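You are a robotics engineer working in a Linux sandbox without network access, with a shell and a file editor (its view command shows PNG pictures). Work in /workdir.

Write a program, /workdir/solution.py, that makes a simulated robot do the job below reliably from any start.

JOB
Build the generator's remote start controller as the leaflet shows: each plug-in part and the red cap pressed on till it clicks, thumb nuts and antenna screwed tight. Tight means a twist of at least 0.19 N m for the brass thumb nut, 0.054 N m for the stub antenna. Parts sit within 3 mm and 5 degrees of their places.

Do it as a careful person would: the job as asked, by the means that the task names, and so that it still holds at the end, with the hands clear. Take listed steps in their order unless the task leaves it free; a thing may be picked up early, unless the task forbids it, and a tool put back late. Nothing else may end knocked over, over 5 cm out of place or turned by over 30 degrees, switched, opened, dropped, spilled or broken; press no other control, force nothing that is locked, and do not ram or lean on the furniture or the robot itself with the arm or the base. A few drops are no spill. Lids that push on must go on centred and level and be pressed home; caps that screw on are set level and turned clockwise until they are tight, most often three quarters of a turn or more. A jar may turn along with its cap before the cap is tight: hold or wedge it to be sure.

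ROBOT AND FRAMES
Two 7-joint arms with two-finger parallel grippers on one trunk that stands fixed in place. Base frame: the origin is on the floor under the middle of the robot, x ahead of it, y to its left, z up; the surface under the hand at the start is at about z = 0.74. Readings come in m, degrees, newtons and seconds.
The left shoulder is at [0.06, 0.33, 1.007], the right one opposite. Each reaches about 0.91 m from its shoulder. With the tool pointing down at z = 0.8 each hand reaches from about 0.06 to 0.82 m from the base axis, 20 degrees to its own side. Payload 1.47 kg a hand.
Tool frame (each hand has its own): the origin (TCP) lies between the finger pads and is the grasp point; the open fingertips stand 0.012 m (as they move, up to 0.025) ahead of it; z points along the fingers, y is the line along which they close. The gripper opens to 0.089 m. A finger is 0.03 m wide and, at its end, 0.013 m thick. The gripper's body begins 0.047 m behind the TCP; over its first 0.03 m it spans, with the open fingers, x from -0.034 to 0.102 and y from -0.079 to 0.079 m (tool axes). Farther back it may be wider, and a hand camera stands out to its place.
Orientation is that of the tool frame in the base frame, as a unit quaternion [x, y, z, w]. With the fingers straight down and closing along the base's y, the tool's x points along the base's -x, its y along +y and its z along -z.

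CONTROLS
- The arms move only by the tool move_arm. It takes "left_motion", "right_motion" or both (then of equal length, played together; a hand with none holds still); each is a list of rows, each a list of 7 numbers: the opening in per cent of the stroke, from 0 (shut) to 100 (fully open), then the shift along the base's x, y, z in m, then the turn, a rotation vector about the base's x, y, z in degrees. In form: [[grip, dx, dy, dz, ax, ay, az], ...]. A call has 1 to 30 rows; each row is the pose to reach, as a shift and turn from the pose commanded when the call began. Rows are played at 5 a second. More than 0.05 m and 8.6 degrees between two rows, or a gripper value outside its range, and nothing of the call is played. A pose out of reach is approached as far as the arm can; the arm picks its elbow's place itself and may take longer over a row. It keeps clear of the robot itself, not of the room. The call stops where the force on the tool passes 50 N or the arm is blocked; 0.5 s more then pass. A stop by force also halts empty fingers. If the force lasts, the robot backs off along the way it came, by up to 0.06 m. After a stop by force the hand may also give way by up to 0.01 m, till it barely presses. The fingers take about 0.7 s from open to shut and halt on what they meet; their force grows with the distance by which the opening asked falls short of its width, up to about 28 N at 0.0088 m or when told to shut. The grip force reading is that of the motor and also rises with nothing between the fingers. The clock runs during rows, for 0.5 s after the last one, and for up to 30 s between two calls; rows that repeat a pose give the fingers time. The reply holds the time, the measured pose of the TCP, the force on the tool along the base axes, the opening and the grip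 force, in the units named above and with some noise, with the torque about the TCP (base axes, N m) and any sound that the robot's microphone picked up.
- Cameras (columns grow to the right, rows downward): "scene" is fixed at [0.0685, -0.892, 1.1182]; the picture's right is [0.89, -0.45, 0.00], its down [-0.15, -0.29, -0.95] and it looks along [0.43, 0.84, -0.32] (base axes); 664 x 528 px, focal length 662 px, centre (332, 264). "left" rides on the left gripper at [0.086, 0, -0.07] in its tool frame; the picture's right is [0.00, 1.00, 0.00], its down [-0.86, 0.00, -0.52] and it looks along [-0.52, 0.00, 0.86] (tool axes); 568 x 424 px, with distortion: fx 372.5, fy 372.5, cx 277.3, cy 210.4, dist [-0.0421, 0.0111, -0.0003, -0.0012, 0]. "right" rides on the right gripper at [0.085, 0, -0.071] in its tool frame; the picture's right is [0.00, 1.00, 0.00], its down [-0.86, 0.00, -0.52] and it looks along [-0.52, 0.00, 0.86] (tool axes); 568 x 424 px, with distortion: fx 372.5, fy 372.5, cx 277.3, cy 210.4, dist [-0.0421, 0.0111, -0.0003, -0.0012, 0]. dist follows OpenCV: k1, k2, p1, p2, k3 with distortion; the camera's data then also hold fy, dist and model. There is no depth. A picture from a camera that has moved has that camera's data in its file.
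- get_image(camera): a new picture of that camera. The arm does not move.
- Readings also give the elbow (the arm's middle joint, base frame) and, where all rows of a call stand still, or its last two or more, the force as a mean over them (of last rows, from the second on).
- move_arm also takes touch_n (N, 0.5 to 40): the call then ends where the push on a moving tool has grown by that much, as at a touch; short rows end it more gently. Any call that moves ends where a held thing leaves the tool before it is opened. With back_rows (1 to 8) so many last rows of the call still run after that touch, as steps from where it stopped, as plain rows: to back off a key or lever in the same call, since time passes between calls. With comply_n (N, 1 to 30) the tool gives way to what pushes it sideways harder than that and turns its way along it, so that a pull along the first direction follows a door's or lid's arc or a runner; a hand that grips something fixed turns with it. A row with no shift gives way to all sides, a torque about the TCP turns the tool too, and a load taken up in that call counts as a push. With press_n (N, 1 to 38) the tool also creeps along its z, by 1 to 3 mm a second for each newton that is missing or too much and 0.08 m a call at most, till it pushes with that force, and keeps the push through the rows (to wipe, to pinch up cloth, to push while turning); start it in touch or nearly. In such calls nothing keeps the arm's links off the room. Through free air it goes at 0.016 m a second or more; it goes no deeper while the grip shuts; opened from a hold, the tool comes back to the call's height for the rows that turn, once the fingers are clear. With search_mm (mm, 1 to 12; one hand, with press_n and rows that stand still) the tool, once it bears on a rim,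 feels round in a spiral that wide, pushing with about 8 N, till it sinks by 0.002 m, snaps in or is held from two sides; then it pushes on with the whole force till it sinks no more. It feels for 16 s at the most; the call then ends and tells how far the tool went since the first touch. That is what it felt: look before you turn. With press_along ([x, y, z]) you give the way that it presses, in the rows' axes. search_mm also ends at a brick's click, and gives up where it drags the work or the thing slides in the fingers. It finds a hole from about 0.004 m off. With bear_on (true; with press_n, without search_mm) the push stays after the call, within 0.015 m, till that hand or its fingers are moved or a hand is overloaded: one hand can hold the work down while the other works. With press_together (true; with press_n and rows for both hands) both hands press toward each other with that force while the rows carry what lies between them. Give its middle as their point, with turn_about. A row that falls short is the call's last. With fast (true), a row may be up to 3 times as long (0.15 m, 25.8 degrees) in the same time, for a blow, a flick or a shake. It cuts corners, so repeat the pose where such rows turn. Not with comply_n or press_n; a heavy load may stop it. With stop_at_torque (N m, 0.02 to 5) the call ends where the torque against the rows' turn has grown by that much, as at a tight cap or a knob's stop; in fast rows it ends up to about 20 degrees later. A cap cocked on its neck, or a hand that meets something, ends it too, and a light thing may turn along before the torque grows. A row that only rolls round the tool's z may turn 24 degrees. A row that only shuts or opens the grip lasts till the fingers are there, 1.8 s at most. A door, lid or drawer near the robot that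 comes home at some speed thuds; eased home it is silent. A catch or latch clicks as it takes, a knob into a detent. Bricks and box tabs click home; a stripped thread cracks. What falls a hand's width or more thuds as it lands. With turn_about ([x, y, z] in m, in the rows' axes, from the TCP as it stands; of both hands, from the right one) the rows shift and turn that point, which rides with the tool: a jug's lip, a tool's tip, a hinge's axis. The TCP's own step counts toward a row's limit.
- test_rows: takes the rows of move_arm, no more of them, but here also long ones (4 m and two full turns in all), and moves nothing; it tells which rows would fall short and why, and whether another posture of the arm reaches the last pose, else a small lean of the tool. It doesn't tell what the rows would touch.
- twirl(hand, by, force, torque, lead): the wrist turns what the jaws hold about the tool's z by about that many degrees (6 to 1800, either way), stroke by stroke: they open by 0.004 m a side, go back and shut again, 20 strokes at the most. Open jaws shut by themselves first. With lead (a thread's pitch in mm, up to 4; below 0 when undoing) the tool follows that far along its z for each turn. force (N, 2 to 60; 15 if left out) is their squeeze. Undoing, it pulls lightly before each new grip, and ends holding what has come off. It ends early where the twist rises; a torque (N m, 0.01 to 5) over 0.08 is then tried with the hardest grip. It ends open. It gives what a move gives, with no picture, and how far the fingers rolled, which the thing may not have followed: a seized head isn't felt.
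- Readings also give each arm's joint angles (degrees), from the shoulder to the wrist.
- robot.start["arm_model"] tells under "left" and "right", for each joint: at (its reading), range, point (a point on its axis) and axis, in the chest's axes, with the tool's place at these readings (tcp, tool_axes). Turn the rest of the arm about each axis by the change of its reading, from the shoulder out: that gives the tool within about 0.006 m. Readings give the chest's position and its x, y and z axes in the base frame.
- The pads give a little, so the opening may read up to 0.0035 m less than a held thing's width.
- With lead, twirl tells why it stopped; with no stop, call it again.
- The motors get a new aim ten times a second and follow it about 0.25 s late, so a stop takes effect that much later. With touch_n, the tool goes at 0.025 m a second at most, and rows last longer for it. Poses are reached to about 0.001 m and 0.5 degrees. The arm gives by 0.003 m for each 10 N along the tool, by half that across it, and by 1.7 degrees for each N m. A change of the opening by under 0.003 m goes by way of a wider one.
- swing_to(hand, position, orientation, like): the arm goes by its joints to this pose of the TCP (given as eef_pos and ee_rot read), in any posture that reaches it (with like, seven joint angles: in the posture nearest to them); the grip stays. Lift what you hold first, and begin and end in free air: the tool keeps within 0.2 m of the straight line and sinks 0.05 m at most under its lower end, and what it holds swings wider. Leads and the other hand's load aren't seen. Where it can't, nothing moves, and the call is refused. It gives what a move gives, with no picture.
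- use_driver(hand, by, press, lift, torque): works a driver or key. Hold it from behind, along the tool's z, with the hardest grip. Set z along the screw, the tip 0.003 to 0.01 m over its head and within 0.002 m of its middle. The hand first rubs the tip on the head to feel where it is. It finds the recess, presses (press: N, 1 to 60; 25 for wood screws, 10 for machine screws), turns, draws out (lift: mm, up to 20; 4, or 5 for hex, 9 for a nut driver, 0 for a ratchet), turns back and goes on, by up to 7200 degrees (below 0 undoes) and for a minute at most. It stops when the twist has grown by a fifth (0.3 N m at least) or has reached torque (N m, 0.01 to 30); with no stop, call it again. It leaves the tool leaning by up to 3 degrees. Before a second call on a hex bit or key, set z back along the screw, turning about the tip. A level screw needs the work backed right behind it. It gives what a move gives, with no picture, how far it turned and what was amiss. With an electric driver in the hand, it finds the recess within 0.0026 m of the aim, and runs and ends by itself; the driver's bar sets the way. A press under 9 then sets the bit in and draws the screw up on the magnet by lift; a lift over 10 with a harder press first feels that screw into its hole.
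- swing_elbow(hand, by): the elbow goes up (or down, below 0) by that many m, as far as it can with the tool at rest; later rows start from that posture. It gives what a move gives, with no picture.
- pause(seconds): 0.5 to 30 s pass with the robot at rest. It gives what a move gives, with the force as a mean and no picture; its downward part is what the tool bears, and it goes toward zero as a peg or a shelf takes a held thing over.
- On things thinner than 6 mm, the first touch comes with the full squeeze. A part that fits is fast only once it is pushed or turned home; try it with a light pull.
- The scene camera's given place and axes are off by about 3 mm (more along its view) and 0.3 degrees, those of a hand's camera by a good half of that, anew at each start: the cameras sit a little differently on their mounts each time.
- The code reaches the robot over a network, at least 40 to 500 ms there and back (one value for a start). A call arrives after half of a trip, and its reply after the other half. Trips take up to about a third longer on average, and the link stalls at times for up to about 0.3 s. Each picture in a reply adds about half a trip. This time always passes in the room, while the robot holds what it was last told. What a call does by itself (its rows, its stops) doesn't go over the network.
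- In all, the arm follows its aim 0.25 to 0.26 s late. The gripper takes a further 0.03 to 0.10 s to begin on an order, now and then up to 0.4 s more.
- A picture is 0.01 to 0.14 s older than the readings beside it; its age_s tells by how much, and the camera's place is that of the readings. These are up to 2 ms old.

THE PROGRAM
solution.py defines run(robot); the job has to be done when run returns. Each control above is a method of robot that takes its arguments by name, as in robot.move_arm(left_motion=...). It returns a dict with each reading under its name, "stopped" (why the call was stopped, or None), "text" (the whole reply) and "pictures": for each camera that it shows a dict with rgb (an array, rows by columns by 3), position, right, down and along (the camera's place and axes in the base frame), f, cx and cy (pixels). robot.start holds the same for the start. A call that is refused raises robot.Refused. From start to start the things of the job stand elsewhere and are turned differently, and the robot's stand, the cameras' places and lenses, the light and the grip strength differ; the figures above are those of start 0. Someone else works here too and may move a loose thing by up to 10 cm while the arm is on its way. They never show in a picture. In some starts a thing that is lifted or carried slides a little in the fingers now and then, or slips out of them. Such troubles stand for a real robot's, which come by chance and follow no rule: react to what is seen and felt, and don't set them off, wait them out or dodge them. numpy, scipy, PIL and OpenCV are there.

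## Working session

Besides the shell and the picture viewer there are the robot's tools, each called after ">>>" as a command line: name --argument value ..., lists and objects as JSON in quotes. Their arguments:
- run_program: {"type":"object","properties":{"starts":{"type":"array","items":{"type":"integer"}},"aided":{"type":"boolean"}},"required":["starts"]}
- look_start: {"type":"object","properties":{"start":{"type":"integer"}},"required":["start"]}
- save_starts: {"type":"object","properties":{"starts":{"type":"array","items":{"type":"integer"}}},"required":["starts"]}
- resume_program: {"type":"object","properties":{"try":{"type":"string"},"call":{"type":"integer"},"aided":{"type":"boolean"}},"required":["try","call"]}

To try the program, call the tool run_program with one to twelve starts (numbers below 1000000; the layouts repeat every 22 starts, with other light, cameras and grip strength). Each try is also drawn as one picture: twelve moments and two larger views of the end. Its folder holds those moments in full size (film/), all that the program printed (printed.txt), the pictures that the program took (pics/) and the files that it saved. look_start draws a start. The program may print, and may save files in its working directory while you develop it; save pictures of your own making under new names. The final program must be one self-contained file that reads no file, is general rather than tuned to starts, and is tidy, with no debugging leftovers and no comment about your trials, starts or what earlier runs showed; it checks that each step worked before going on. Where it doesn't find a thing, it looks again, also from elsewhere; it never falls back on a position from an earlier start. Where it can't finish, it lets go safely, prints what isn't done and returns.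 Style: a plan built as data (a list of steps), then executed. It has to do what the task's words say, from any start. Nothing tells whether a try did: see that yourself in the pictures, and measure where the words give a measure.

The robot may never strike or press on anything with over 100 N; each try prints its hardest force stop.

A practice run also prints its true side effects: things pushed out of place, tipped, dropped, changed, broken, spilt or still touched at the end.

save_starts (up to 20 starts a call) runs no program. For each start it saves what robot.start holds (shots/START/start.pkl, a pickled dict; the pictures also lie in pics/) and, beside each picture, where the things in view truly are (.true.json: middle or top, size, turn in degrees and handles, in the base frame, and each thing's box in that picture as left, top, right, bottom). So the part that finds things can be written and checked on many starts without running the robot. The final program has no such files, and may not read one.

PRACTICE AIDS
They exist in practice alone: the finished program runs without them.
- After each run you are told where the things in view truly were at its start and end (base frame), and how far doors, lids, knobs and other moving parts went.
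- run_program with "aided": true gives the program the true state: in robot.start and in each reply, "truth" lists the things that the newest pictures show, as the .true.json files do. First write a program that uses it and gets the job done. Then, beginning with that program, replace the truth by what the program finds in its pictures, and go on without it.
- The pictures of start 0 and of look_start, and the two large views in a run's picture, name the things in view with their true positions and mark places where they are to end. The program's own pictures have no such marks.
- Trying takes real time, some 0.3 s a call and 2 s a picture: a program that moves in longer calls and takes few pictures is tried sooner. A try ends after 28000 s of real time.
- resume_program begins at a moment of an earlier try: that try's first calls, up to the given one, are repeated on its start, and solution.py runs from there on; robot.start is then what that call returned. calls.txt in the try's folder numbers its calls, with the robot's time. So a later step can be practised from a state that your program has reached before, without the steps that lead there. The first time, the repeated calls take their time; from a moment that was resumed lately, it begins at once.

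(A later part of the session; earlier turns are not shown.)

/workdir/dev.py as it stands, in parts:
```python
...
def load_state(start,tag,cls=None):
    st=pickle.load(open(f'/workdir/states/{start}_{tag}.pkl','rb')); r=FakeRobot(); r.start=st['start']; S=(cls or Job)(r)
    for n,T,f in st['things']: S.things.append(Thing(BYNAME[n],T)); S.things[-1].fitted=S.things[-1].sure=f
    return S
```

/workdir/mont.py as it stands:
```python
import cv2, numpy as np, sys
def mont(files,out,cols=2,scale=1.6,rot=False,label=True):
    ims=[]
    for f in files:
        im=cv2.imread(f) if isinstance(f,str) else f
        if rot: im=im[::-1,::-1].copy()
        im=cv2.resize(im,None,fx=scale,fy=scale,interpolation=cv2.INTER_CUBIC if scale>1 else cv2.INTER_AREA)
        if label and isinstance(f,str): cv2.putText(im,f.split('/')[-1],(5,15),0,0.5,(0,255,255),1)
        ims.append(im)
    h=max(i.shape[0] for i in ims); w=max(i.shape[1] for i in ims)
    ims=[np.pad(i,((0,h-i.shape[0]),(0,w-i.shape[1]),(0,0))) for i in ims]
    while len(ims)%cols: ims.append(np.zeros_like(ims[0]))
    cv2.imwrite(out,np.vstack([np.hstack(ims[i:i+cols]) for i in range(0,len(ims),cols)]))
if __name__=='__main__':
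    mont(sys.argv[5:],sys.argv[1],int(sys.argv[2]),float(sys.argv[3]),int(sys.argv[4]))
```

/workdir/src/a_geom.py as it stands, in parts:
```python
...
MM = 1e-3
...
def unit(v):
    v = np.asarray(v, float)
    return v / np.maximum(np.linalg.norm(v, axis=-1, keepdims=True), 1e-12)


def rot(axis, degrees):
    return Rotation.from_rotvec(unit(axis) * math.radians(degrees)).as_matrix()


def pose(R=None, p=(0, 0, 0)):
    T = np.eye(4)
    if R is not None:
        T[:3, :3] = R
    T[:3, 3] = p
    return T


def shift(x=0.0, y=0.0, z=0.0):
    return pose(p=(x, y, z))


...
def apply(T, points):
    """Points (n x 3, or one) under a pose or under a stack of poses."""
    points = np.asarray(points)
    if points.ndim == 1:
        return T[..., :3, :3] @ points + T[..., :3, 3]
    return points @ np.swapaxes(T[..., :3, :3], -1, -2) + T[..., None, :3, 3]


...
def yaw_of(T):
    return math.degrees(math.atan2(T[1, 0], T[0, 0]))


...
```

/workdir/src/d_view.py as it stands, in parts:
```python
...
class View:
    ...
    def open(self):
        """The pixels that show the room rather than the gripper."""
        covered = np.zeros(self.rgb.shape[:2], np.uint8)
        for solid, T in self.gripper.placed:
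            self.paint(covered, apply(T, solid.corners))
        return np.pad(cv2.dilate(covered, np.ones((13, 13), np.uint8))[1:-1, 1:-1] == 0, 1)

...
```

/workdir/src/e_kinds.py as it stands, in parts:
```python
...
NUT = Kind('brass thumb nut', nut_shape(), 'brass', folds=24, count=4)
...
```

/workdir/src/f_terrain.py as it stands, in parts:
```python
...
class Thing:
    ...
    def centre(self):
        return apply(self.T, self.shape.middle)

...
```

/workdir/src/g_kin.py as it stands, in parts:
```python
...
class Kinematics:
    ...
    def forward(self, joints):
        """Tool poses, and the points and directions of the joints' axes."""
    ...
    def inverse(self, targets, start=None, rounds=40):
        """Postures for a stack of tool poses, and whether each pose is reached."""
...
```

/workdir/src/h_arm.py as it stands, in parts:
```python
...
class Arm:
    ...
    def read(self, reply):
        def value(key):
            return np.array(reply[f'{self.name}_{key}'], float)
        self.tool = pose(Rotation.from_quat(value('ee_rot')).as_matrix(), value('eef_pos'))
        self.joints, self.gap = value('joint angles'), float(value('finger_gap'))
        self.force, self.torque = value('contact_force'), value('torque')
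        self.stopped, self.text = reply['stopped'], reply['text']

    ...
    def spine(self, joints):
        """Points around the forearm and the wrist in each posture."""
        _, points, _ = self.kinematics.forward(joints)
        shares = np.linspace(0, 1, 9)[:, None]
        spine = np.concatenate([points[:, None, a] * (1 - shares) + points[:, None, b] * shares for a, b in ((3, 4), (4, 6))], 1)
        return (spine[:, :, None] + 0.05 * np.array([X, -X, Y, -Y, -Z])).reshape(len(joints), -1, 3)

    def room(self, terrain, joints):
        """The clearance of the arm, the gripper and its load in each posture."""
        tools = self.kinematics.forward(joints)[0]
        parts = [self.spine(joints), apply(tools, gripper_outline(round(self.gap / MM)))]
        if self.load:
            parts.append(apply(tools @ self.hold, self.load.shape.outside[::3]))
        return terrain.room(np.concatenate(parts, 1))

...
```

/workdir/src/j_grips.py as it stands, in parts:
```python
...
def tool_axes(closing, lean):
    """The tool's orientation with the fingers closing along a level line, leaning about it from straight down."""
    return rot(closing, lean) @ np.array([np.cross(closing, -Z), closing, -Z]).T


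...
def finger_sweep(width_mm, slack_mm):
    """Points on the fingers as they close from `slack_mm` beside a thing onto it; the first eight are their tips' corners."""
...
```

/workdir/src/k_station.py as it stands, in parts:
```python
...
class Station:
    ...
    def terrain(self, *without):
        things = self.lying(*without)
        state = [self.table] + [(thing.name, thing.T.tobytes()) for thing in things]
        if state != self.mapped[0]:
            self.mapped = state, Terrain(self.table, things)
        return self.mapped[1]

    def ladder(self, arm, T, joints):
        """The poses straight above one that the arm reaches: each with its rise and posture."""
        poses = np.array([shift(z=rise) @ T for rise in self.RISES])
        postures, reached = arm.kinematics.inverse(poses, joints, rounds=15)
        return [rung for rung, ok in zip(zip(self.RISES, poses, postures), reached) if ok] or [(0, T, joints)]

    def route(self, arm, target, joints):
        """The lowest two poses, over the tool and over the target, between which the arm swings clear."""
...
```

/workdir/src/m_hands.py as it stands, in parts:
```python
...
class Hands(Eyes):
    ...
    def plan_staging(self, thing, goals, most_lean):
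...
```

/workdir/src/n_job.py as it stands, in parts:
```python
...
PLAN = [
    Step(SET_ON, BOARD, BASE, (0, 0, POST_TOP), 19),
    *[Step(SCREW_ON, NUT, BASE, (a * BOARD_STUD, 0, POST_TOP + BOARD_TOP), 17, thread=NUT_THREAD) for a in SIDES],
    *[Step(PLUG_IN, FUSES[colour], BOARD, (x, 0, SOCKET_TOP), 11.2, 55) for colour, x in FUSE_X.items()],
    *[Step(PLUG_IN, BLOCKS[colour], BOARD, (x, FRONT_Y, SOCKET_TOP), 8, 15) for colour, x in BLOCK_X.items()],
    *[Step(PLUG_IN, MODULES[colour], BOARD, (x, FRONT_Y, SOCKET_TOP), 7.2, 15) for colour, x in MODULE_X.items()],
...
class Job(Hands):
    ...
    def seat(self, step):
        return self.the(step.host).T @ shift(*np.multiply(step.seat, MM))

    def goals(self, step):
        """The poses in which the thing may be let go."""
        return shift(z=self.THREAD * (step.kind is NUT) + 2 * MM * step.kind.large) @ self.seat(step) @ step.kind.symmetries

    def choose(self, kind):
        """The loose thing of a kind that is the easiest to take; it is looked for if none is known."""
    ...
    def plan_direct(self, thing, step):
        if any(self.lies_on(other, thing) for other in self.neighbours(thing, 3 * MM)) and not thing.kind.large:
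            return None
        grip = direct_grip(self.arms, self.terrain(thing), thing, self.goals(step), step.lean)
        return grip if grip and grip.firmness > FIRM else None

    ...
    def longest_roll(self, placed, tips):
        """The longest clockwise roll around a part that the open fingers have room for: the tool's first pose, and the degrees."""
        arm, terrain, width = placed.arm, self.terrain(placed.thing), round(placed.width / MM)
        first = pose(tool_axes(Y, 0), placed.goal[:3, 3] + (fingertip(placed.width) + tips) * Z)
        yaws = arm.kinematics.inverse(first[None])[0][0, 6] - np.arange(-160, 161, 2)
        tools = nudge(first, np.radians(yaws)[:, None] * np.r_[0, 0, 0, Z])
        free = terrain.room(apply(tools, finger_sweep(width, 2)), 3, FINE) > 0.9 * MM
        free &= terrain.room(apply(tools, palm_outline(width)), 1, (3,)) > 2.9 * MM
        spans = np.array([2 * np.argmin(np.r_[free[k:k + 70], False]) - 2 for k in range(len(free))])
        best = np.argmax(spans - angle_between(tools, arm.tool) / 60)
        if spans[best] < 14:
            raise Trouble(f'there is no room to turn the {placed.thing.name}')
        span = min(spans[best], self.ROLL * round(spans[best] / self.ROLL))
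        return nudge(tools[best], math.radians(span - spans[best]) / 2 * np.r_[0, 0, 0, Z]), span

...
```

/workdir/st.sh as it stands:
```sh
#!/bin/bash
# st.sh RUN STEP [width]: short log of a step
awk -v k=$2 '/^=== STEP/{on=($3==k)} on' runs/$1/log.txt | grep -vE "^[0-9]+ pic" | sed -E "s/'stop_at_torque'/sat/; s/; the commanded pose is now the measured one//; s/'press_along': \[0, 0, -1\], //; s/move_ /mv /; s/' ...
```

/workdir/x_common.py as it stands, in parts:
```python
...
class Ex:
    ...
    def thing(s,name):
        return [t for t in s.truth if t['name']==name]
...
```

```bash
cd /workdir; cat > t17.py <<'EOF'
exec(open('dev.py').read())
def diag(S,arm,target,last):
    j=arm.kinematics.inverse(last[None]); print('last',j[0][0].round(),j[1])
    jt,ok=arm.kinematics.inverse(target[None],j[0],rounds=15); print('target',jt[0].round(),ok,target[:3,3])
    for r,T,q in S.ladder(arm,target,jt[0]):
        tools=arm.kinematics.forward(q[None])[0]
        print('  rung',r,q.round(),'room',(arm.room(S.terrain(),q[None])*1e3).round(1),'spine',(S.terrain().room(arm.spine(q[None]))*1e3).round(1))
    print('  route',S.route(arm,target,jt[0]) is not None)
def at_rest(arm,S):
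    rest = pose(rot(Z, -20 * arm.side) @ rot(Y, 180), (0.3, 0.45 * arm.side, S.table + 0.3))
    arm.tool=rest; arm.joints=arm.kinematics.inverse(rest[None])[0][0]
def try_take(S,thing,grip):
    arm, tool = grip.arm, grip.start @ grip.pose
    at_rest(arm,S); arm.gap=grip.width+2*grip.slack
    out = unit(Z - tool[2, 1] * tool[:3, 1])
    rise = apply(thing.T, thing.shape.corners)[:, 2].max() - apply(tool, finger_sweep(round(grip.width / MM), 2))[:, 2].min()
    near = shift(*min(rise + 4 * MM, 20 * MM) * out) @ tool
    diag(S,arm,shift(z=max(0.025, rise - 0.012)) @ near,tool)
if __name__=='__main__':
  for st,tag,k in ((138,'s2',3),(138,'s4',5),(142,'s4',6)):
    S=load_state(st,tag); step=PLAN[k]; thing=S.choose(step.kind); print(st,thing.name,thing.centre,[ (t.name,t.centre.round(3)) for t in S.things if np.linalg.norm(t.centre-thing.centre)<0.2])
    g=S.plan_direct(thing,step) or S.plan_staging(thing,S.goals(step),step.lean)
    try_take(S,thing,g)
  for st in (139,140,142):
    S=load_state(st,'s16'); step=PLAN[17]; thing=S.choose(NUT); goal=S.seat(step); thing.T=shift(z=0.007)@goal
    for arm in S.arms:
        at_rest(arm,S); arm.gap=0.029
        pl=SimpleNamespace(thing=thing,arm=arm,goal=goal,width=0.0232)
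        try: tool,span=S.longest_roll(pl,0.005)
        except Trouble as e: print(e); continue
        print(st,arm.name,yaw_of(tool),span); diag(S,arm,shift(z=S.HOVER)@tool,tool)
EOF
python3 t17.py; ./st.sh 022_start142 5 200 | head -24
```

```text
138 yellow blade fuse [ 0.818 -0.421  0.744] [('yellow blade fuse', array([ 0.818, -0.421,  0.744])), ('green blade fuse', array([ 0.826, -0.307,  0.744])), ('red blade fuse', array([ 0.703, -0.287,  0.744])), ('red timer module', array([ 0.751, -0.452,  0.75 ])), ('cube relay', array([ 0.697, -0.394,  0.76 ]))]
last [-21.  80.  34.  36. -14.  62. -63.] [False]
target [-21.  76.  34.  36. -13.  65. -62.] [False] [ 0.827 -0.41   0.806]
  rung 0 [-21.  76.  34.  36. -13.  65. -62.] room [0.5] spine [22.]
  route False
138 red blade fuse [ 0.703 -0.287  0.744] [('tray', array([ 0.559, -0.424,  0.751])), ('yellow blade fuse', array([ 0.819, -0.421,  0.744])), ('red blade fuse', array([ 0.703, -0.287,  0.744])), ('red timer module', array([ 0.751, -0.452,  0.75 ])), ('blue wireless module', array([ 0.602, -0.299,  0.752])), ('brass thumb nut', array([ 0.545, -0.187,  0.777])), ('cube relay', array([ 0.697, -0.394,  0.76 ])), ('cube relay', array([ 0.666, -0.201,  0.751]))]
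last [-19.  79.  35.  36.  -2.  91.  62.] [False]
target [-19.  76.  35.  36.  -1.  94.  63.] [False] [ 0.712 -0.308  0.807]
  rung 0 [-19.  76.  35.  36.  -1.  94.  63.] room [8.] spine [22.]
  route False
142 blue blade fuse [ 0.567 -0.18   0.753] [('base', array([ 0.494, -0.   ,  0.762])), ('circuit board', array([0.495, 0.001, 0.783])), ('tray', array([ 0.51 , -0.325,  0.751])), ('red mushroom cap', array([ 0.471, -0.325,  0.772])), ('red timer module', array([ 0.379, -0.123,  0.751])), ('blue blade fuse', array([ 0.567, -0.18 ,  0.753])), ('blue wireless module', array([ 0.641, -0.254,  0.755])), ('orange terminal block', array([ 0.732, -0.217,  0.754])), ('brass thumb nut', array([ 0.494, -0.087,  0.777])), ('cube relay', array([ 0.673, -0.322,  0.76 ])), ('cube relay', array([ 0.693, -0.259,  0.76 ])), ('cube relay', array([ 0.615, -0.159,  0.751]))]
last [ -27.   33.   35.  119.   20.   34. -101.] [ True]
target [ -28.   27.   36.  118.   22.   40. -100.] [ True] [ 0.567 -0.196  0.817]
  rung 0 [ -28.   27.   36.  118.   22.   40. -100.] room [22.] spine [22.]
  rung 0.03 [-29.  23.  36. 118.  23.  44. -99.] room [22.] spine [22.]
  rung 0.06 [-29.  19.  37. 116.  24.  48. -98.] room [22.] spine [22.]
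  rung 0.1 [-30.  15.  37. 114.  25.  54. -97.] room [22.] spine [22.]
  rung 0.15 [-32.  11.  38. 110.  26.  61. -95.] room [22.] spine [22.]
  rung 0.21 [-33.   8.  38. 103.  26.  70. -92.] room [22.] spine [22.]
  route True
139 left 114.23323646457135 46
last [ 25.  59.  35.  64. -33.  66. 173.] [False]
target [ 25.  56.  35.  62. -31.  70. 172.] [False] [ 0.544 -0.148  0.836]
  rung 0 [ 25.  56.  35.  62. -31.  70. 172.] room [8.] spine [22.]
  route False
139 right 114.09217628515225 46
last [-13.  28.  35. 117. -24.  42. -77.] [ True]
target [-14.  23.  36. 116. -18.  47. -81.] [ True] [ 0.544 -0.148  0.836]
  rung 0 [-14.  23.  36. 116. -18.  47. -81.] room [8.] spine [22.]
  rung 0.03 [-14.  19.  37. 114. -15.  51. -83.] room [13.7] spine [22.]
  rung 0.06 [-15.  16.  38. 112. -12.  55. -85.] room [22.] spine [22.]
  rung 0.1 [-15.  13.  39. 109.  -9.  61. -87.] room [22.] spine [22.]
  rung 0.15 [-16.  11.  40. 104.  -7.  68. -88.] room [22.] spine [22.]
  rung 0.21 [-17.  10.  41.  95.  -6.  78. -89.] room [22.] spine [22.]
  route True
140 left 113.88254490062997 46
last [ 31.  60.  35.  62. -33.  67. 179.] [False]
target [ 32.  57.  35.  60. -31.  71. 178.] [False] [ 0.494 -0.198  0.836]
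  rung 0 [ 32.  57.  35.  60. -31.  71. 178.] room [8.] spine [22.]
  route False
140 right 112.14416707143072 46
last [-18.  17.  35. 132. -17.  35. -83.] [ True]
target [-20.  10.  37. 130.  -9.  42. -89.] [ True] [ 0.494 -0.198  0.836]
  rung 0 [-20.  10.  37. 130.  -9.  42. -89.] room [8.] spine [22.]
  rung 0.03 [-20.   6.  37. 129.  -5.  46. -92.] room [13.7] spine [22.]
  rung 0.06 [-21.   2.  38. 127.  -2.  51. -94.] room [22.] spine [22.]
  rung 0.1 [-22.  -1.  39. 123.   1.  58. -96.] room [22.] spine [22.]
  rung 0.15 [-25.  -5.  40. 118.   3.  66. -98.] room [22.] spine [22.]
  rung 0.21 [-25.  -7.  40. 109.   4.  76. -99.] room [22.] spine [22.]
  route True
142 left 114.33338517684496 46
last [ 24.  52.  35.  79. -31.  60. 179.] [False]
target [ 24.  48.  36.  77. -29.  64. 177.] [False] [ 0.494 -0.148  0.836]
  rung 0 [ 24.  48.  36.  77. -29.  64. 177.] room [8.] spine [22.]
  route False
142 right 113.50062602350374 46
last [-12.  20.  35. 128. -19.  37. -77.] [ True]
target [-13.  14.  37. 127. -12.  43. -82.] [ True] [ 0.494 -0.148  0.836]
  rung 0 [-13.  14.  37. 127. -12.  43. -82.] room [8.] spine [22.]
  rung 0.03 [-14.  10.  37. 125.  -8.  47. -85.] room [13.7] spine [22.]
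  rung 0.06 [-14.   6.  38. 123.  -5.  52. -87.] room [22.] spine [22.]
  rung 0.1 [-16.   3.  39. 120.  -2.  58. -89.] room [22.] spine [22.]
  rung 0.15 [-18.  -1.  40. 114.   0.  66. -91.] room [22.] spine [22.]
  rung 0.21 [-19.  -2.  40. 106.   2.  76. -92.] room [22.] spine [22.]
  route True
=== STEP 5 red blade fuse cpu 226
365 swing r 981.9  p [353.8 -266.8 834.4] F [-0.1 -0.9 0.0] T [-0.01 0 0.01] g 33.5 0.1
366 mv r 982.7 {n: 1 to: [38 0 0 0 0 0 0.0]} p [354.0 -266.7 834.6] F [1.1 0.1 0.8] T [0.02 -0.02 -0.01] g 33.5 0.0
368 swing r 988.6  p [372.1 -237.2 834.3] F [0.2 -1.2 -0.5] T [-0.01 -0.03 0.01] g 33.5 0.0
369 mv r 989.4 {n: 1 to: [38 0 0 0 0 0 0.0]} p [372.2 -237.1 834.3] F [0.2 0.6 0.4] T [-0.01 0.01 0.01] g 33.5 0.0
INSPECT red blade fuse at [378.0 -261.0 744.0] tilt 86.9 moved 0.3 support 0.62 cpu 7 TRUTH d [0 0.7 -0.4] tilt 87/87 yaw 3/-175
TAKE red blade fuse left tilt 62 25 firm 0.64 slack 0.006 width 0.029 goal [494.84 -32.21 784.2] 0
371 mv l 997.3 {n: 1 to: [46 0 0 0 0 0 0.0]} p [299.9 450 1039.8] F [-0.8 -0.5 -0.4] T [0 0.02 -0.03] g 40.4 0.1
372 swing r 1002.0  p [300.4 -450.5 1040.4] F [-0.2 -1.1 -1.1] T [-0.05 0.01 -0.02] g 33.5 0.1
373 swing_to REFUSED it found no way there; nothing moved
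374 mv l 1003.6 {n: 4 to: [46 32.2 -22.3 3.6 5.1 14.6 -22.9]} p [332.3 427.4 1043.8] F [0.8 -0.8 -0.3] T [0 0.01 -0.02] g 40.4 0.0
375 mv l 1005.0 {n: 4 to: [46 70.6 -37.4 -5.2 10 8.4 -25.0]} p [403.2 389.6 1038.4] F [-0.6 0.2 0.8] T [0.04 0.01 -0.03] g 40.4 0.1
376 mv l 1006.4 {n: 4 to: [46 86.8 -95.0 -23.0 10.9 1.7 -26.8]} p [488.9 295.3 1015.7] F [0 1.5 0.0] T [-0.04 0.01 0.02] g 40.4 0.1
377 mv l 1008.0 {n: 5 to: [46 51.6 -167.0 -47.5 8.2 -3.8 -27.6]} p [541.1 129.0 968.2] F [-0.6 0 0.3] T [-0.03 -0.01 -0.01] g 40.4 0.1
378 mv l 1010.4 {n: 6 to: [46 -39.4 -207.6 -72.0 4.5 -6.4 -28.3]} p [502.8 -80.1 895.6] F [-0.9 -0.1 -0.7] T [0.01 0.02 -0.03] g 40.4 0.0
379 mv l 1012.6 {n: 7 to: [46 -151.4 -182.7 -92.9 0.4 -6.7 -28.7]} p [419.2 -180.2 843.9] F [-0.7 0.2 -0.8] T [0.03 -0.03 0.0] g 40.4 0.1 left hand out of reach approached as far as the arm can: row 4
RECOVER the left arm did not get where it was sent
380 mv l 1013.4 {n: 3 to: [46 0 0 45.0 0 0 0.0]} p [419.5 -180.2 848.1] F [0.7 0.2 0.0] T [-0.04 0.01 -0.01] g 40.4 0.1 left hand out of reach approached as far as the arm can: row 1 (row 1: the arm w
381 swing l 1016.9  p [299.6 449.9 1039.4] F [-0.2 -0.5 0.0] T [0.01 0.01 0.01] g 40.4 0.1
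382 swing r 1018.9  p [354.5 -266.8 834.6] F [-0.1 -0.8 -0.1] T [0.01 -0.01 -0.03] g 33.5 0.0
383 mv r 1019.8 {n: 1 to: [38 0 0 0 0 0 0.0]} p [354.4 -267.1 834.6] F [0.9 0.6 0.5] T [0.02 0 -0.04] g 33.5 0.0
385 swing r 1025.7  p [372.3 -237.5 833.9] F [0.5 -0.3 0.0] T [0.02 -0.02 0.0] g 33.5 0.0
386 mv r 1026.5 {n: 1 to: [38 0 0 0 0 0 0.0]} p [372.3 -237.5 833.9] F [0 0.1 1.0] T [-0.02 0.04 -0.01] g 33.5 0.0
INSPECT red blade fuse at [378.0 -261.0 744.0] tilt 86.9 moved 0.1 support 0.61 cpu 4 TRUTH d [0.1 0.7 -0.4] tilt 87/87 yaw 3/-175
```

```bash
cd /workdir; cat > t18.py <<'EOF'
exec(open('dev.py').read())
S=load_state(139,'s16'); arm=S.left
print(arm.kinematics.limits)
for yaw in range(0,360,45):
    T=pose(rot(Z,yaw)@tool_axes(Y,0),(0.544,-0.148,0.79)); print(yaw,arm.kinematics.inverse(T[None]))
EOF
python3 t18.py; grep -hE "REFUSED|out of reach" runs/02[0-2]_*/log.txt | cut -c1-60 | wc -l;  for f in runs/0[12]*/log.txt; do grep -E "out of reach" $f | sed -E "s/.* p (\[[^]]*\]).*(left|right) hand out/\1 \2/" | cut -c1-200 | sed "s|^|$f |" | head -3; done | head -20
```

```text
[[-175.  175.]
 [-116.  118.]
 [-175.  175.]
 [  -3.  181.]
 [-175.  175.]
 [ -95.  178.]
 [-175.  175.]]
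0 (array([[  24.939,   59.507,   34.914,   64.013,  -32.787,   65.622, -120.696]]), array([ True]))
45 (array([[ 24.938,  59.508,  34.914,  64.01 , -32.787,  65.623, -75.698]]), array([ True]))
90 (array([[ 24.937,  59.507,  34.914,  64.013, -32.787,  65.622, -30.698]]), array([ True]))
135 (array([[ 24.935,  59.505,  34.914,  64.018, -32.787,  65.62 ,  14.302]]), array([ True]))
180 (array([[ 24.934,  59.502,  34.914,  64.023, -32.786,  65.618,  59.303]]), array([ True]))
225 (array([[ 24.934,  59.501,  34.914,  64.025, -32.786,  65.617, 104.305]]), array([ True]))
270 (array([[ 24.935,  59.502,  34.914,  64.023, -32.786,  65.618, 149.305]]), array([ True]))
315 (array([[  24.937,   59.505,   34.914,   64.018,  -32.787,   65.62 , -165.695]]), array([ True]))
26
runs/019_start20/log.txt [597.4, -78.8, 888.8] left of reach, approached as far as the arm can: row 11 (row 11: joint 7 at its end (1 is at the shoulder); short by 0.0 m and 6.0 degrees)
runs/019_start20/log.txt [596.3, -79.2, 889.5] left of reach, approached as far as the arm can: row 2 (row 2: joint 7 at its end (1 is at the shoulder); short by 0.001 m and 21.0 degrees)
runs/019_start20/log.txt [597.3, -78.5, 889.1] left of reach, approached as far as the arm can: row 1 (row 1: joint 7 at its end (1 is at the shoulder); short by 0.0 m and 8.0 degrees)
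runs/019_start4/log.txt RECOVER a place is out of reach
runs/019_start4/log.txt RECOVER a place is out of reach
runs/019_start4/log.txt GAVE UP a place is out of reach
runs/019_start5/log.txt RECOVER a place is out of reach
runs/019_start5/log.txt RECOVER a place is out of reach
runs/019_start7/log.txt [595.5, -76.7, 893.9] left of reach, approached as far as the arm can: row 11 (row 11: joint 7 at its end (1 is at the shoulder); short by 0.0 m and 6.0 degrees)
runs/019_start7/log.txt [595.3, -76.9, 894.4] left of reach, approached as far as the arm can: row 2 (row 2: joint 7 at its end (1 is at the shoulder); short by 0.001 m and 21.0 degrees)
runs/019_start7/log.txt [595.9, -76.4, 894.4] left of reach, approached as far as the arm can: row 1 (row 1: joint 7 at its end (1 is at the shoulder); short by 0.001 m and 8.0 degrees)
runs/022_start142/log.txt [419.2, -180.2, 843.9] left of reach, approached as far as the arm can: row 4 (row 4: the arm would meet the other arm; short by 0.006 m and 1.0 degrees)
runs/022_start142/log.txt [419.5, -180.2, 848.1] left of reach, approached as far as the arm can: row 1 (row 1: the arm would meet the other arm; short by 0.012 m and 0.0 degrees)
runs/022_start142/log.txt [420.4, -178.6, 846.1] left of reach, approached as far as the arm can: row 4 (row 4: the arm would meet the other arm; short by 0.008 m and 1.0 degrees)
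```

```bash
cd /workdir; python3 - <<'EOF'
import re
s=open('src/n_job.py').read()
s=s.replace("yaws = arm.kinematics.inverse(first[None])[0][0, 6] - np.arange(-160, 161, 2)","yaws = np.arange(160, -161, -2) - arm.kinematics.inverse(first[None])[0][0, 6]")
open('src/n_job.py','w').write(s)
EOF
ls runs/022_start141 | grep -vE "^(o_|d_)"; ./st.sh 022_start141 16 190 | tail -62 | cut -c1-190
```

```text
calls.txt
film
film.png
log.txt
pics
printed.txt
solution.py
987 mv l 2368.9 {n: 3 to: [34 0 0 45.0 0 0 0.0]} p [494.8 47.7 836.3] F [0.4 -0.4 0.5] T [0.02 -0.01 0.01] g 30 0.0
RISE 4.0 1 519 2.5 0.49 
RECOVER the nut did not get tight
989 mv l 2370.8 {n: 3 to: [34 0 0 45.0 0 0 0.0]} p [495.1 47.3 881.7] F [-0.2 -0.2 0.2] T [-0.05 -0.04 0.02] g 30 0.1
RISE 4.0 1 527 1.3 0.6 
ROLL 115 46
991 mv l 2372.3 {n: 1 to: [34 0 0 0 0 0 0.0]} p [495.1 47.3 881.6] F [-0.4 -0.1 0.4] T [0 0.03 0.03] g 30 0.2
992 swing l 2373.8  p [495.0 48.1 896.5] F [-0.7 -0.6 0.2] T [0.02 -0.04 0.03] g 30 0.1
993 mv l 2374.9 {n: 2 to: [34 -0.2 -0.2 -60.1 -0.3 -0.1 -0.1]} p [493.1 47.4 835.2] F [-0.4 -0.4 -0.1] T [-0.01 -0.02 0.01] g 30 0.0
994 mv l 2375.9 {n: 2 to: [34 1.7 0.5 -26.4 0.1 -0.1 0.0]} p [495.4 48.8 808.8] F [-0.9 -0.7 0.6] T [0.01 -0.01 -0.02] g 30 0.0
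995 mv l 2376.7 {n: 1 to: [34 -0.6 -0.9 0 0.1 -0.1 -0.1]} p [494.6 47.9 809.0] F [-0.8 0.2 0.2] T [0 0.04 0.01] g 30 0.0
996 mv l 2378.2 {touch_n: 5 n: 4 to: [34 0.2 0 -17.6 0.2 0.1 -0.1]} p [496.2 47.6 792.5] F [-0.6 -0.2 -1.0] T [0.03 0.01 -0.03] g 30 0.0
997 mv l 2379.0 {n: 1 to: [33 0 0 0 0 0 0.0]} p [495.9 47.6 792.4] F [0.6 0 0.4] T [-0.02 0 -0.01] g 30 0.0
998 mv l 2379.7 {n: 1 to: [33 -1.1 0.3 -1.0 0.1 0.1 -0.1]} p [495.5 47.8 791.6] F [-0.6 -0.2 0.4] T [-0.01 0.04 -0.03] g 30 0.2
999 twirl l 2393.3 {by: 42 force: 15 torque: 0.27} p [495.2 47.8 791.5] F [0.4 0.2 0.6] T [-0.01 0.03 -0.02] g 37.1 0.1 rolled: 42.0 strokes: 2
TWIST False
1000 mv l 2395.1 {n: 6 to: [33 0 0 -0.1 -0.1 -0.1 42.8]} p [495.0 48.0 791.6] F [-0.1 -0.3 -0.2] T [-0.03 0 0.0] g 29.1 0.1
1001 mv l 2396.3 {sat: 0.1 n: 28 to: [33 0 0 0 0 0 0.0]} p [494.6 47.8 791.3] F [0.6 -0.4 -0.1] T [0 -0.08 0.02] g 24.7 10.8 STOP3: TORQ
1002 mv l 2397.2 {n: 1 to: [33 0 0 0 0 0 0.0]} p [494.6 47.9 791.4] F [0.6 0 0.4] T [0.05 -0.02 0.01] g 29.4 0.1
1003 mv l 2398.0 {n: 1 to: [33 0.6 -0.1 0 0.2 -0.1 0.7]} p [495.5 47.3 791.6] F [-0.2 0.5 0.1] T [0.01 -0.01 0.01] g 29.4 0.1
1004 twirl l 2408.9 {by: 42 force: 15 torque: 0.27} p [495.0 47.2 791.5] F [0.5 1.1 -0.5] T [0.02 0 0.0] g 37.8 0 rolled: 1.0 strokes: 2 ROSE
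TWIST True
1005 mv l 2409.9 {n: 1 to: [34 0 0 0 0 0 0.0]} p [495.0 47.2 791.5] F [0 0.5 0.0] T [0 0.03 -0.02] g 30 0.0
1006 mv l 2411.1 {n: 3 to: [34 0 0 45.0 0 0 0.0]} p [494.8 47.6 835.9] F [-0.4 -0.8 0.3] T [-0.04 -0.01 0.01] g 30 0.0
RISE 3.5 1 519 2.4 0.53 
RECOVER the nut did not get tight
1008 mv l 2413.0 {n: 3 to: [34 0 0 45.0 0 0 0.0]} p [493.9 47.1 881.7] F [0.1 0.9 0.3] T [0.04 -0.02 0.02] g 30 0.1
RISE 4.5 1 527 1.5 0.57 
ROLL 115 46
1010 mv l 2414.8 {n: 1 to: [34 0 0 0 0 0 0.0]} p [494.1 47.4 881.4] F [0.2 -0.3 -0.3] T [0.04 0 0.0] g 30 0.1
1011 swing l 2416.2  p [494.2 48.0 895.8] F [-0.5 -0.7 0.5] T [-0.02 0 -0.01] g 30 0.1
1012 mv l 2417.2 {n: 2 to: [34 0.6 -0.1 -59.4 0.1 0.1 0.0]} p [495.7 47.0 836.7] F [1.3 -1.3 -0.2] T [0.01 0.04 -0.03] g 30 0.1
1013 mv l 2418.2 {n: 2 to: [34 -0.9 0.9 -27.4 -0.2 0 0.0]} p [494.8 47.6 809.4] F [1.1 -0.3 1.5] T [-0.01 0.01 0.02] g 30 0.1
1014 mv l 2419.6 {touch_n: 5 n: 4 to: [34 0 0.3 -18.0 -0.2 0 0.0]} p [494.2 48.5 791.1] F [0.6 0.8 0.5] T [0 0.01 0.01] g 30 0.2
1015 mv l 2420.3 {n: 1 to: [33 0 0 0 0 0 0.0]} p [494.3 48.6 791.4] F [0.7 -0.7 -0.1] T [0 -0.02 -0.03] g 30 0.0
1016 mv l 2421.1 {n: 1 to: [33 0.5 -0.7 0 -0.2 0 0.0]} p [495.2 48.2 791.1] F [0.6 0.9 0.2] T [0.01 0 0.0] g 30 0.1
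1017 twirl l 2432.9 {by: 42 force: 15 torque: 0.27} p [494.7 48.1 791.6] F [-0.2 -0.7 -0.1] T [-0.02 0 0.01] g 38.0 0.1 rolled: 1.0 strokes: 2 ROSE
TWIST True
1018 mv l 2433.9 {n: 1 to: [34 0 0 0 0 0 0.0]} p [494.7 48.1 791.6] F [-0.1 -0.4 -0.7] T [0 0.02 0.0] g 30.1 0.0
1019 mv l 2435.1 {n: 3 to: [34 0 0 45.0 0 0 0.0]} p [494.2 49.5 837.2] F [0.3 -1.1 -0.1] T [0.05 0 -0.01] g 30.1 0.1
RISE 3.5 1 519 2.6 0.57 
RECOVER the nut did not get tight
1021 mv l 2436.9 {n: 3 to: [34 0 0 45.0 0 0 0.0]} p [493.9 48.3 881.9] F [0.4 0.1 -0.8] T [-0.03 -0.02 -0.03] g 30.1 0.0
RISE 4.0 1 527 1.4 0.6 
ROLL 115 46
1023 mv l 2438.7 {n: 1 to: [34 0 0 0 0 0 0.0]} p [493.8 48.2 881.8] F [0.2 -0.6 -0.1] T [0 0.02 0.03] g 30.1 0.0
1024 swing l 2439.7  p [494.5 48.0 866.0] F [-0.3 -0.5 0.7] T [0.03 -0.04 0.0] g 30.1 0.0
1025 mv l 2440.4 {n: 1 to: [34 0.3 -0.1 -29.6 0 0.2 0.1]} p [495.1 47.9 836.7] F [-0.2 0.1 -0.2] T [0.06 0.02 0.01] g 30.1 0.1
1026 mv l 2441.4 {n: 2 to: [34 -0.3 0 -27.9 0 0.2 0.1]} p [494.8 48.4 809.5] F [-0.2 0.1 0.2] T [0.01 0 -0.02] g 30.1 0.0
1027 mv l 2442.2 {n: 1 to: [34 0 -0.5 -0.7 0.1 -0.5 -0.4]} p [493.8 47.7 808.8] F [-0.1 -0.4 -0.2] T [-0.02 0.02 0.01] g 30.1 0.0
1028 mv l 2443.0 {n: 1 to: [34 1.0 0.2 0 0 0.3 0.0]} p [495.2 47.9 808.8] F [0.9 -0.1 -0.3] T [-0.01 0.01 0.04] g 30.1 0.1
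1029 mv l 2444.3 {touch_n: 5 n: 4 to: [34 -0.4 0 -17.4 0 0.3 0.0]} p [494.4 47.7 790.9] F [-0.2 -1.0 0.4] T [-0.01 0 -0.03] g 30.1 0.1
1030 mv l 2445.1 {n: 1 to: [33 0 0 0 0 0 0.0]} p [494.5 47.6 791.3] F [0.1 -0.8 0.1] T [0 0.01 0.02] g 30.1 0.2
1031 mv l 2445.9 {n: 1 to: [33 0.3 0.3 0.1 -0.3 -0.2 0.1]} p [495.7 47.6 790.8] F [0.6 -0.1 -0.1] T [-0.02 0.02 -0.03] g 30.1 0.0
1032 twirl l 2457.1 {by: 42 force: 15 torque: 0.27} p [495.1 47.1 790.6] F [-0.7 -0.2 -0.1] T [-0.02 -0.01 -0.03] g 38.2 0 rolled: 0 strokes: 2 ROSE
TWIST True
1033 mv l 2458.2 {n: 1 to: [34 0 0 0 0 0 0.0]} p [495.1 47.1 790.6] F [-0.1 0.1 0.6] T [-0.03 0.04 0.0] g 30.1 0.0
1034 mv l 2459.4 {n: 3 to: [34 0 0 45.0 0 0 0.0]} p [494.5 47.9 835.8] F [-0.4 0.7 0.8] T [0.05 0 0.02] g 30.1 0.0
RISE 3.0 1 519 2.4 0.56 
GAVE UP the nut did not get tight
RECOVER None
1036 mv l 2461.4 {n: 3 to: [34 0 0 45.0 0 0 0.0]} p [494.4 48.3 881.3] F [0.2 0.2 0.3] T [-0.02 0 -0.04] g 30.1 0.2
```

```bash
cd /workdir; for r in 138 139 140 141 142 2211; do for k in 1 2 16 17; do echo -n "$r s$k: "; ./st.sh 022_start$r $k 200 | grep -E "^(HEIGHT|RISE|TWIST|ROLL|GAVE)" | sed -E 's/^HEIGHT ([-0-9.]+) off.*/h\1/; s/^RISE ([-0-9.None]+) .*/r\1/; s/TWIST True/T/; s/TWIST False/f/; s/ROLL [-0-9]+ /R/; s/GAVE UP.*/GU/' | tr '\n' ' '; echo; done; done
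python3 - <<'EOF'
import pickle,glob
for r in (138,139,140,141,142,2211):
    seen={}
    for f in sorted(glob.glob(f'/workdir/runs/022_start{r}/d_*.pkl')):
        d=pickle.load(open(f,'rb'))
        for t in d['truth'] or ():
            if 'nut' in t['name'] and t['centre'][2]>0.765: seen[tuple(round(x*1000,1) for x in t['centre'])]=f[-15:]
    print(r,seen)
EOF
```

```text
138 s1: h13.6 h5.9 r6.0 R23 f T r0.5 
138 s2: h6.3 h6.3 r7.5 R23 f f f f T r1.0 
138 s16: h14.3 h5.9 r10 R46 f f f f f f f f T r4.0 r4.0 R46 T r4.0 r4.0 R46 T r4.0 r4.5 R46 f T r4.0 r4.0 R46 f T r4.0 GU 
138 s17: GU 
139 s1: h5.3 h5.3 r8.0 R23 f f f T r0.5 
139 s2: h13.8 h5.4 r8.0 R38 f f f f f f f f f f T r1.5 
139 s16: h14.8 h6.9 r9.0 R46 f f f T r2.5 
139 s17: h6.6 h6.6 r6.5 R46 rNone r7.5 R46 rNone r8.0 R46 GU 
140 s1: h15.1 h7.2 r7.0 R23 f T r0.5 
140 s2: h6.4 h6.4 r8.0 R23 f f f f f f f f f f r1.5 R23 T r1.5 
140 s16: h15.2 h7.0 r8.5 R46 f f f f f f f f f f f f f r2.0 R46 f f f f f f f f f f f r1.5 R46 f f f f f f f f f f r2.0 R46 f f T r1.0 
140 s17: h14.2 h7.0 r9.0 R46 rNone r8.0 R46 rNone r8.5 R46 rNone r8.0 R46 rNone r9.0 R46 GU 
141 s1: h6.8 h6.8 r7.0 R44 f f T r2.0 
141 s2: h14.0 h5.8 r7.5 R23 f T r1.5 
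141 s16: h14.0 h14.2 h12.6 h4.3 r10.5 R46 f f f f T r3.5 r4.0 R46 f f T r4.0 r4.0 R46 f T r3.5 r4.5 R46 T r3.5 r4.0 R46 T r3.0 GU 
141 s17: GU 
142 s1: h11.7 h3.2 r7.5 R23 f f f f T r1.5 
142 s2: h13.7 h5.3 r7.5 R38 f T r0.5 
142 s16: h14.8 h6.6 r9.0 R46 f T r2.5 
142 s17: h14.1 h6.6 r8.5 R46 rNone r7.0 R46 rNone r8.0 R46 rNone r7.0 R46 rNone r7.0 R46 GU 
2211 s1: 
2211 s2: 
2211 s16: h14.2 h5.7 r9.5 R46 f f T rNone 
2211 s17: h7.4 h7.4 r8.5 R46 f f f f f f f f f f f f f r3.5 R46 f f f f f f f f f f f f f f r2.5 R46 f f f f f f f f f f f f r2.5 R46 T r3.0 r2.5 R46 f T r3.0 GU 
138 {(543.0, -13.0, 807.0): 'd_0163_hold.pkl', (544.0, -14.0, 807.0): 'd_0165_hold.pkl', (545.0, -13.0, 784.0): 'd_0173_rise.pkl', (545.0, -13.0, 778.0): 'd_1002_insp.pkl'}
139 {(500.0, 339.0, 782.0): 'd_0230_hold.pkl', (544.0, -89.0, 807.0): 'd_0250_hold.pkl', (545.0, -87.0, 784.0): 'd_0258_rise.pkl', (545.0, -87.0, 778.0): 'd_1249_hold.pkl'}
140 {}
141 {}
142 {(495.0, 87.0, 778.0): 'd_0909_rise.pkl', (495.0, -148.0, 798.0): 'd_0872_hold.pkl', (495.0, -147.0, 775.0): 'd_0936_hold.pkl'}
2211 {}
```

```bash
cd /workdir; ./st.sh 022_start140 12 200 | grep -vE "^[0-9]+ (swing|mv [lr] [0-9.]+ \{n:)" | cut -c1-200 | head -50
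```

```text
=== STEP 12 cube relay cpu 334
INSPECT cube relay at [550 -305.0 780.0] tilt 0 moved 1.2 support 0.68 cpu 4 TRUTH d [-0.4 0.8 -0.4] tilt 0/0 yaw -0/0
TAKE cube relay right tilt 0 0 firm 1.58 slack 0.006 width 0.022 goal [541.66 -28.93 784.2] 0
THERE True 686 1.4 0.5 TRUTH d [-0.4 0.8 -0.4] tilt 0/0 yaw -0/0
716 mv r 1746.8 {touch_n: 5 n: 5 to: [38 -0.4 0.4 -20 -0.2 0 -0.0]} p [549.9 -305.6 799.4] F [-0.1 0.4 0.2] T [-0.02 -0.02 0.02] g 34.1 0.1
718 mv r 1750.2 {touch_n: 15 n: 2 to: [0 0 0 45.0 0 0 0.0]} p [549.2 -305.2 846.2] F [-0.7 -0.3 0.1] T [-0.01 -0.05 0.01] g 21.5 28.3
HOLD [-0.4 0.7 -0.4 0.6 1.4 -0.1] 758 1.4 0.53 TRUTH d [-0.2 -0.1 -0.9] tilt 2/1 yaw -90/-90
725 mv r 1759.7 {touch_n: 3.5 n: 5 to: [0 0.3 0.4 -14.7 -0.1 0 0.0]} p [543.2 -28.3 822.7] F [1.2 0.5 0.2] T [0.02 -0.03 0.06] g 21.5 27.9 STOP4: TOUCH; 
HEIGHT 7.3 off [ 1.1 -0.2]
726 mv r 1776.9 {press_n: 10 search_mm: 4 n: 2 to: [0 0 0 0 0 0 0.0]} p [544.3 -26.8 817.8] F [-0.6 -6.4 8.6] T [-0.16 -0.04 -0.08] g 21.5 27.6 went: [0.0013 0.0016 -0.0046]
HEIGHT 2.5 off [1.2 0. ]
727 mv r 1778.5 {press_n: 15 n: 5 to: [0 0 0 0 0 0 0.0]} p [544.3 -26.7 817.8] F [-4.3 -7.1 14.7] T [-0.27 0.07 0.0] g 21.5 28.0
728 mv r 1780 {press_n: 22 n: 5 to: [0 0 0 0 0 0 0.0]} p [544.3 -26.6 817.6] F [-8.1 -11.5 24.8] T [-0.32 0.19 -0.09] g 21.5 28.0
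RELEASE cube relay [542.85 -28.74 786.51 -3.27 -0.36 -89.69]
RISE None 1 811 1.5 0.23 TRUTH d [-1.3 -1.9 -2.9] tilt 0/4 yaw -90/-90
RISE 5.0 2 1613 2.0 0.28 TRUTH d [-1.3 -1.9 2.1] tilt 0/4 yaw -90/-90
PUSH
741 mv r 1802.2 {touch_n: 4 n: 10 to: [0 0.2 0.8 -38.5 0.2 0.2 -0.0]} p [542.4 -27.6 843.8] F [0.7 -0.3 2.0] T [-0.02 0 -0.03] g 0.1 20.5
742 mv r 1803.8 {press_n: 20 n: 5 to: [0 0 0 0 0 0 0.0]} p [543.1 -28.8 842.6] F [-6.2 -8.2 19.5] T [-0.33 0.32 0.0] g 0.1 20 heard: snap
RISE 4.0 1 802 1.7 0.33 TRUTH d [-1.3 -0.9 2.1] tilt 0/2 yaw -90/-90
PUSH
748 mv r 1812.0 {touch_n: 4 n: 10 to: [0 0 0.3 -38.4 0 -0.3 0.2]} p [541.7 -29.3 842.8] F [-0.5 -0.5 0.4] T [-0.02 0.01 0.0] g 0 20.7 STOP10: TOUCH; 
749 mv r 1813.6 {press_n: 20 n: 5 to: [0 0 0 0 0 0 0.0]} p [542.0 -29.1 842.5] F [-7.9 -5.8 19.5] T [-0.23 0.33 0.0] g 0 20.6
RECOVER the cube relay did not click
RISE 4.0 1 742 0.7 0.57 TRUTH d [-1.3 -0.9 2.1] tilt 0/2 yaw -90/-90
PUSH
756 mv r 1822.8 {touch_n: 4 n: 10 to: [0 0 -0.4 -39.2 0.1 0.2 -0.0]} p [541.6 -30.3 842.5] F [0 -0.6 1.0] T [0.01 -0.01 0.0] g 0 21.3 STOP10: TOUCH; 
757 mv r 1824.4 {press_n: 20 n: 5 to: [0 0 0 0 0 0 0.0]} p [541.7 -29.8 842.2] F [-7.2 -6.5 21.1] T [-0.26 0.31 0.01] g 0 21.3
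RISE 2.5 1 802 1.6 0.52 TRUTH d [-0.3 -0.9 0.6] tilt 0/1 yaw -90/-90
PUSH
763 mv r 1832.6 {touch_n: 4 n: 10 to: [0 0.2 0.5 -39.1 0 -0.2 -0.0]} p [541.4 -28.7 842.0] F [0.8 0.8 1.2] T [-0.01 0.01 0.0] g 0.1 22.9 STOP10: TOUCH; 
764 mv r 1834.1 {press_n: 20 n: 5 to: [0 0 0 0 0 0 0.0]} p [541.6 -28.5 841.8] F [-8.2 -6.4 18.5] T [-0.16 0.32 0.01] g 0.1 22.7
RECOVER the cube relay did not click
RISE 4.5 1 742 1.0 0.6 TRUTH d [-0.3 -0.9 2.6] tilt 0/1 yaw -90/-90
PUSH
771 mv r 1843.5 {touch_n: 4 n: 10 to: [0 0.3 -1.0 -38.7 0.2 0.2 -0.0]} p [541.6 -29.1 842.1] F [0 0.2 1.0] T [-0.02 0 -0.01] g 0 20.5 STOP10: TOUCH; 
772 mv r 1845.1 {press_n: 20 n: 5 to: [0 0 0 0 0 0 0.0]} p [541.7 -29.0 841.9] F [-9.6 -6.2 20.5] T [-0.24 0.33 -0.02] g 0 22.4
RISE 2.5 1 802 2.0 0.48 TRUTH d [-0.3 -0.9 0.6] tilt 0/1 yaw -90/-90
PUSH
778 mv r 1853.2 {touch_n: 4 n: 10 to: [0 0 -0.1 -38.4 -0.1 -0.2 -0.0]} p [541.8 -29.0 841.9] F [0.3 -0.8 1.6] T [-0.01 -0.02 0.01] g 0 23.1 STOP10: TOUCH; 
779 mv r 1854.8 {press_n: 20 n: 5 to: [0 0 0 0 0 0 0.0]} p [541.8 -28.8 841.7] F [-7.0 -5.6 20.2] T [-0.19 0.33 -0.02] g 0 21.7
RECOVER the cube relay did not click
RISE 4.0 1 742 1.3 0.62 TRUTH d [-0.3 -0.9 3.1] tilt 0/0 yaw -90/-90
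PUSH
786 mv r 1864.7 {touch_n: 4 n: 10 to: [0 0.3 0.2 -38.4 0.1 0.2 -0.0]} p [541.5 -28.2 841.7] F [0.7 0.4 0.3] T [0.03 0.01 0.0] g 0.1 21.4 STOP10: TOUCH; 
787 mv r 1866.2 {press_n: 20 n: 5 to: [0 0 0 0 0 0 0.0]} p [541.6 -28.0 841.5] F [-8.9 -5.8 20.5] T [-0.24 0.29 -0.03] g 0.1 21.4
RISE 3.5 1 802 1.6 0.55 TRUTH d [-0.3 -0.9 2.6] tilt 0/0 yaw -90/-90
PUSH
793 mv r 1874.6 {touch_n: 4 n: 10 to: [0 0 0.2 -38.2 -0.2 -0.2 0.2]} p [541.8 -29.1 841.8] F [-0.6 0.6 -0.5] T [0.02 0.03 0.02] g 0 20.9 STOP10: TOUCH; 
794 mv r 1876.2 {press_n: 20 n: 5 to: [0 0 0 0 0 0 0.0]} p [541.9 -28.8 841.6] F [-7.5 -6.7 20.2] T [-0.21 0.32 0.01] g 0 22.2
```

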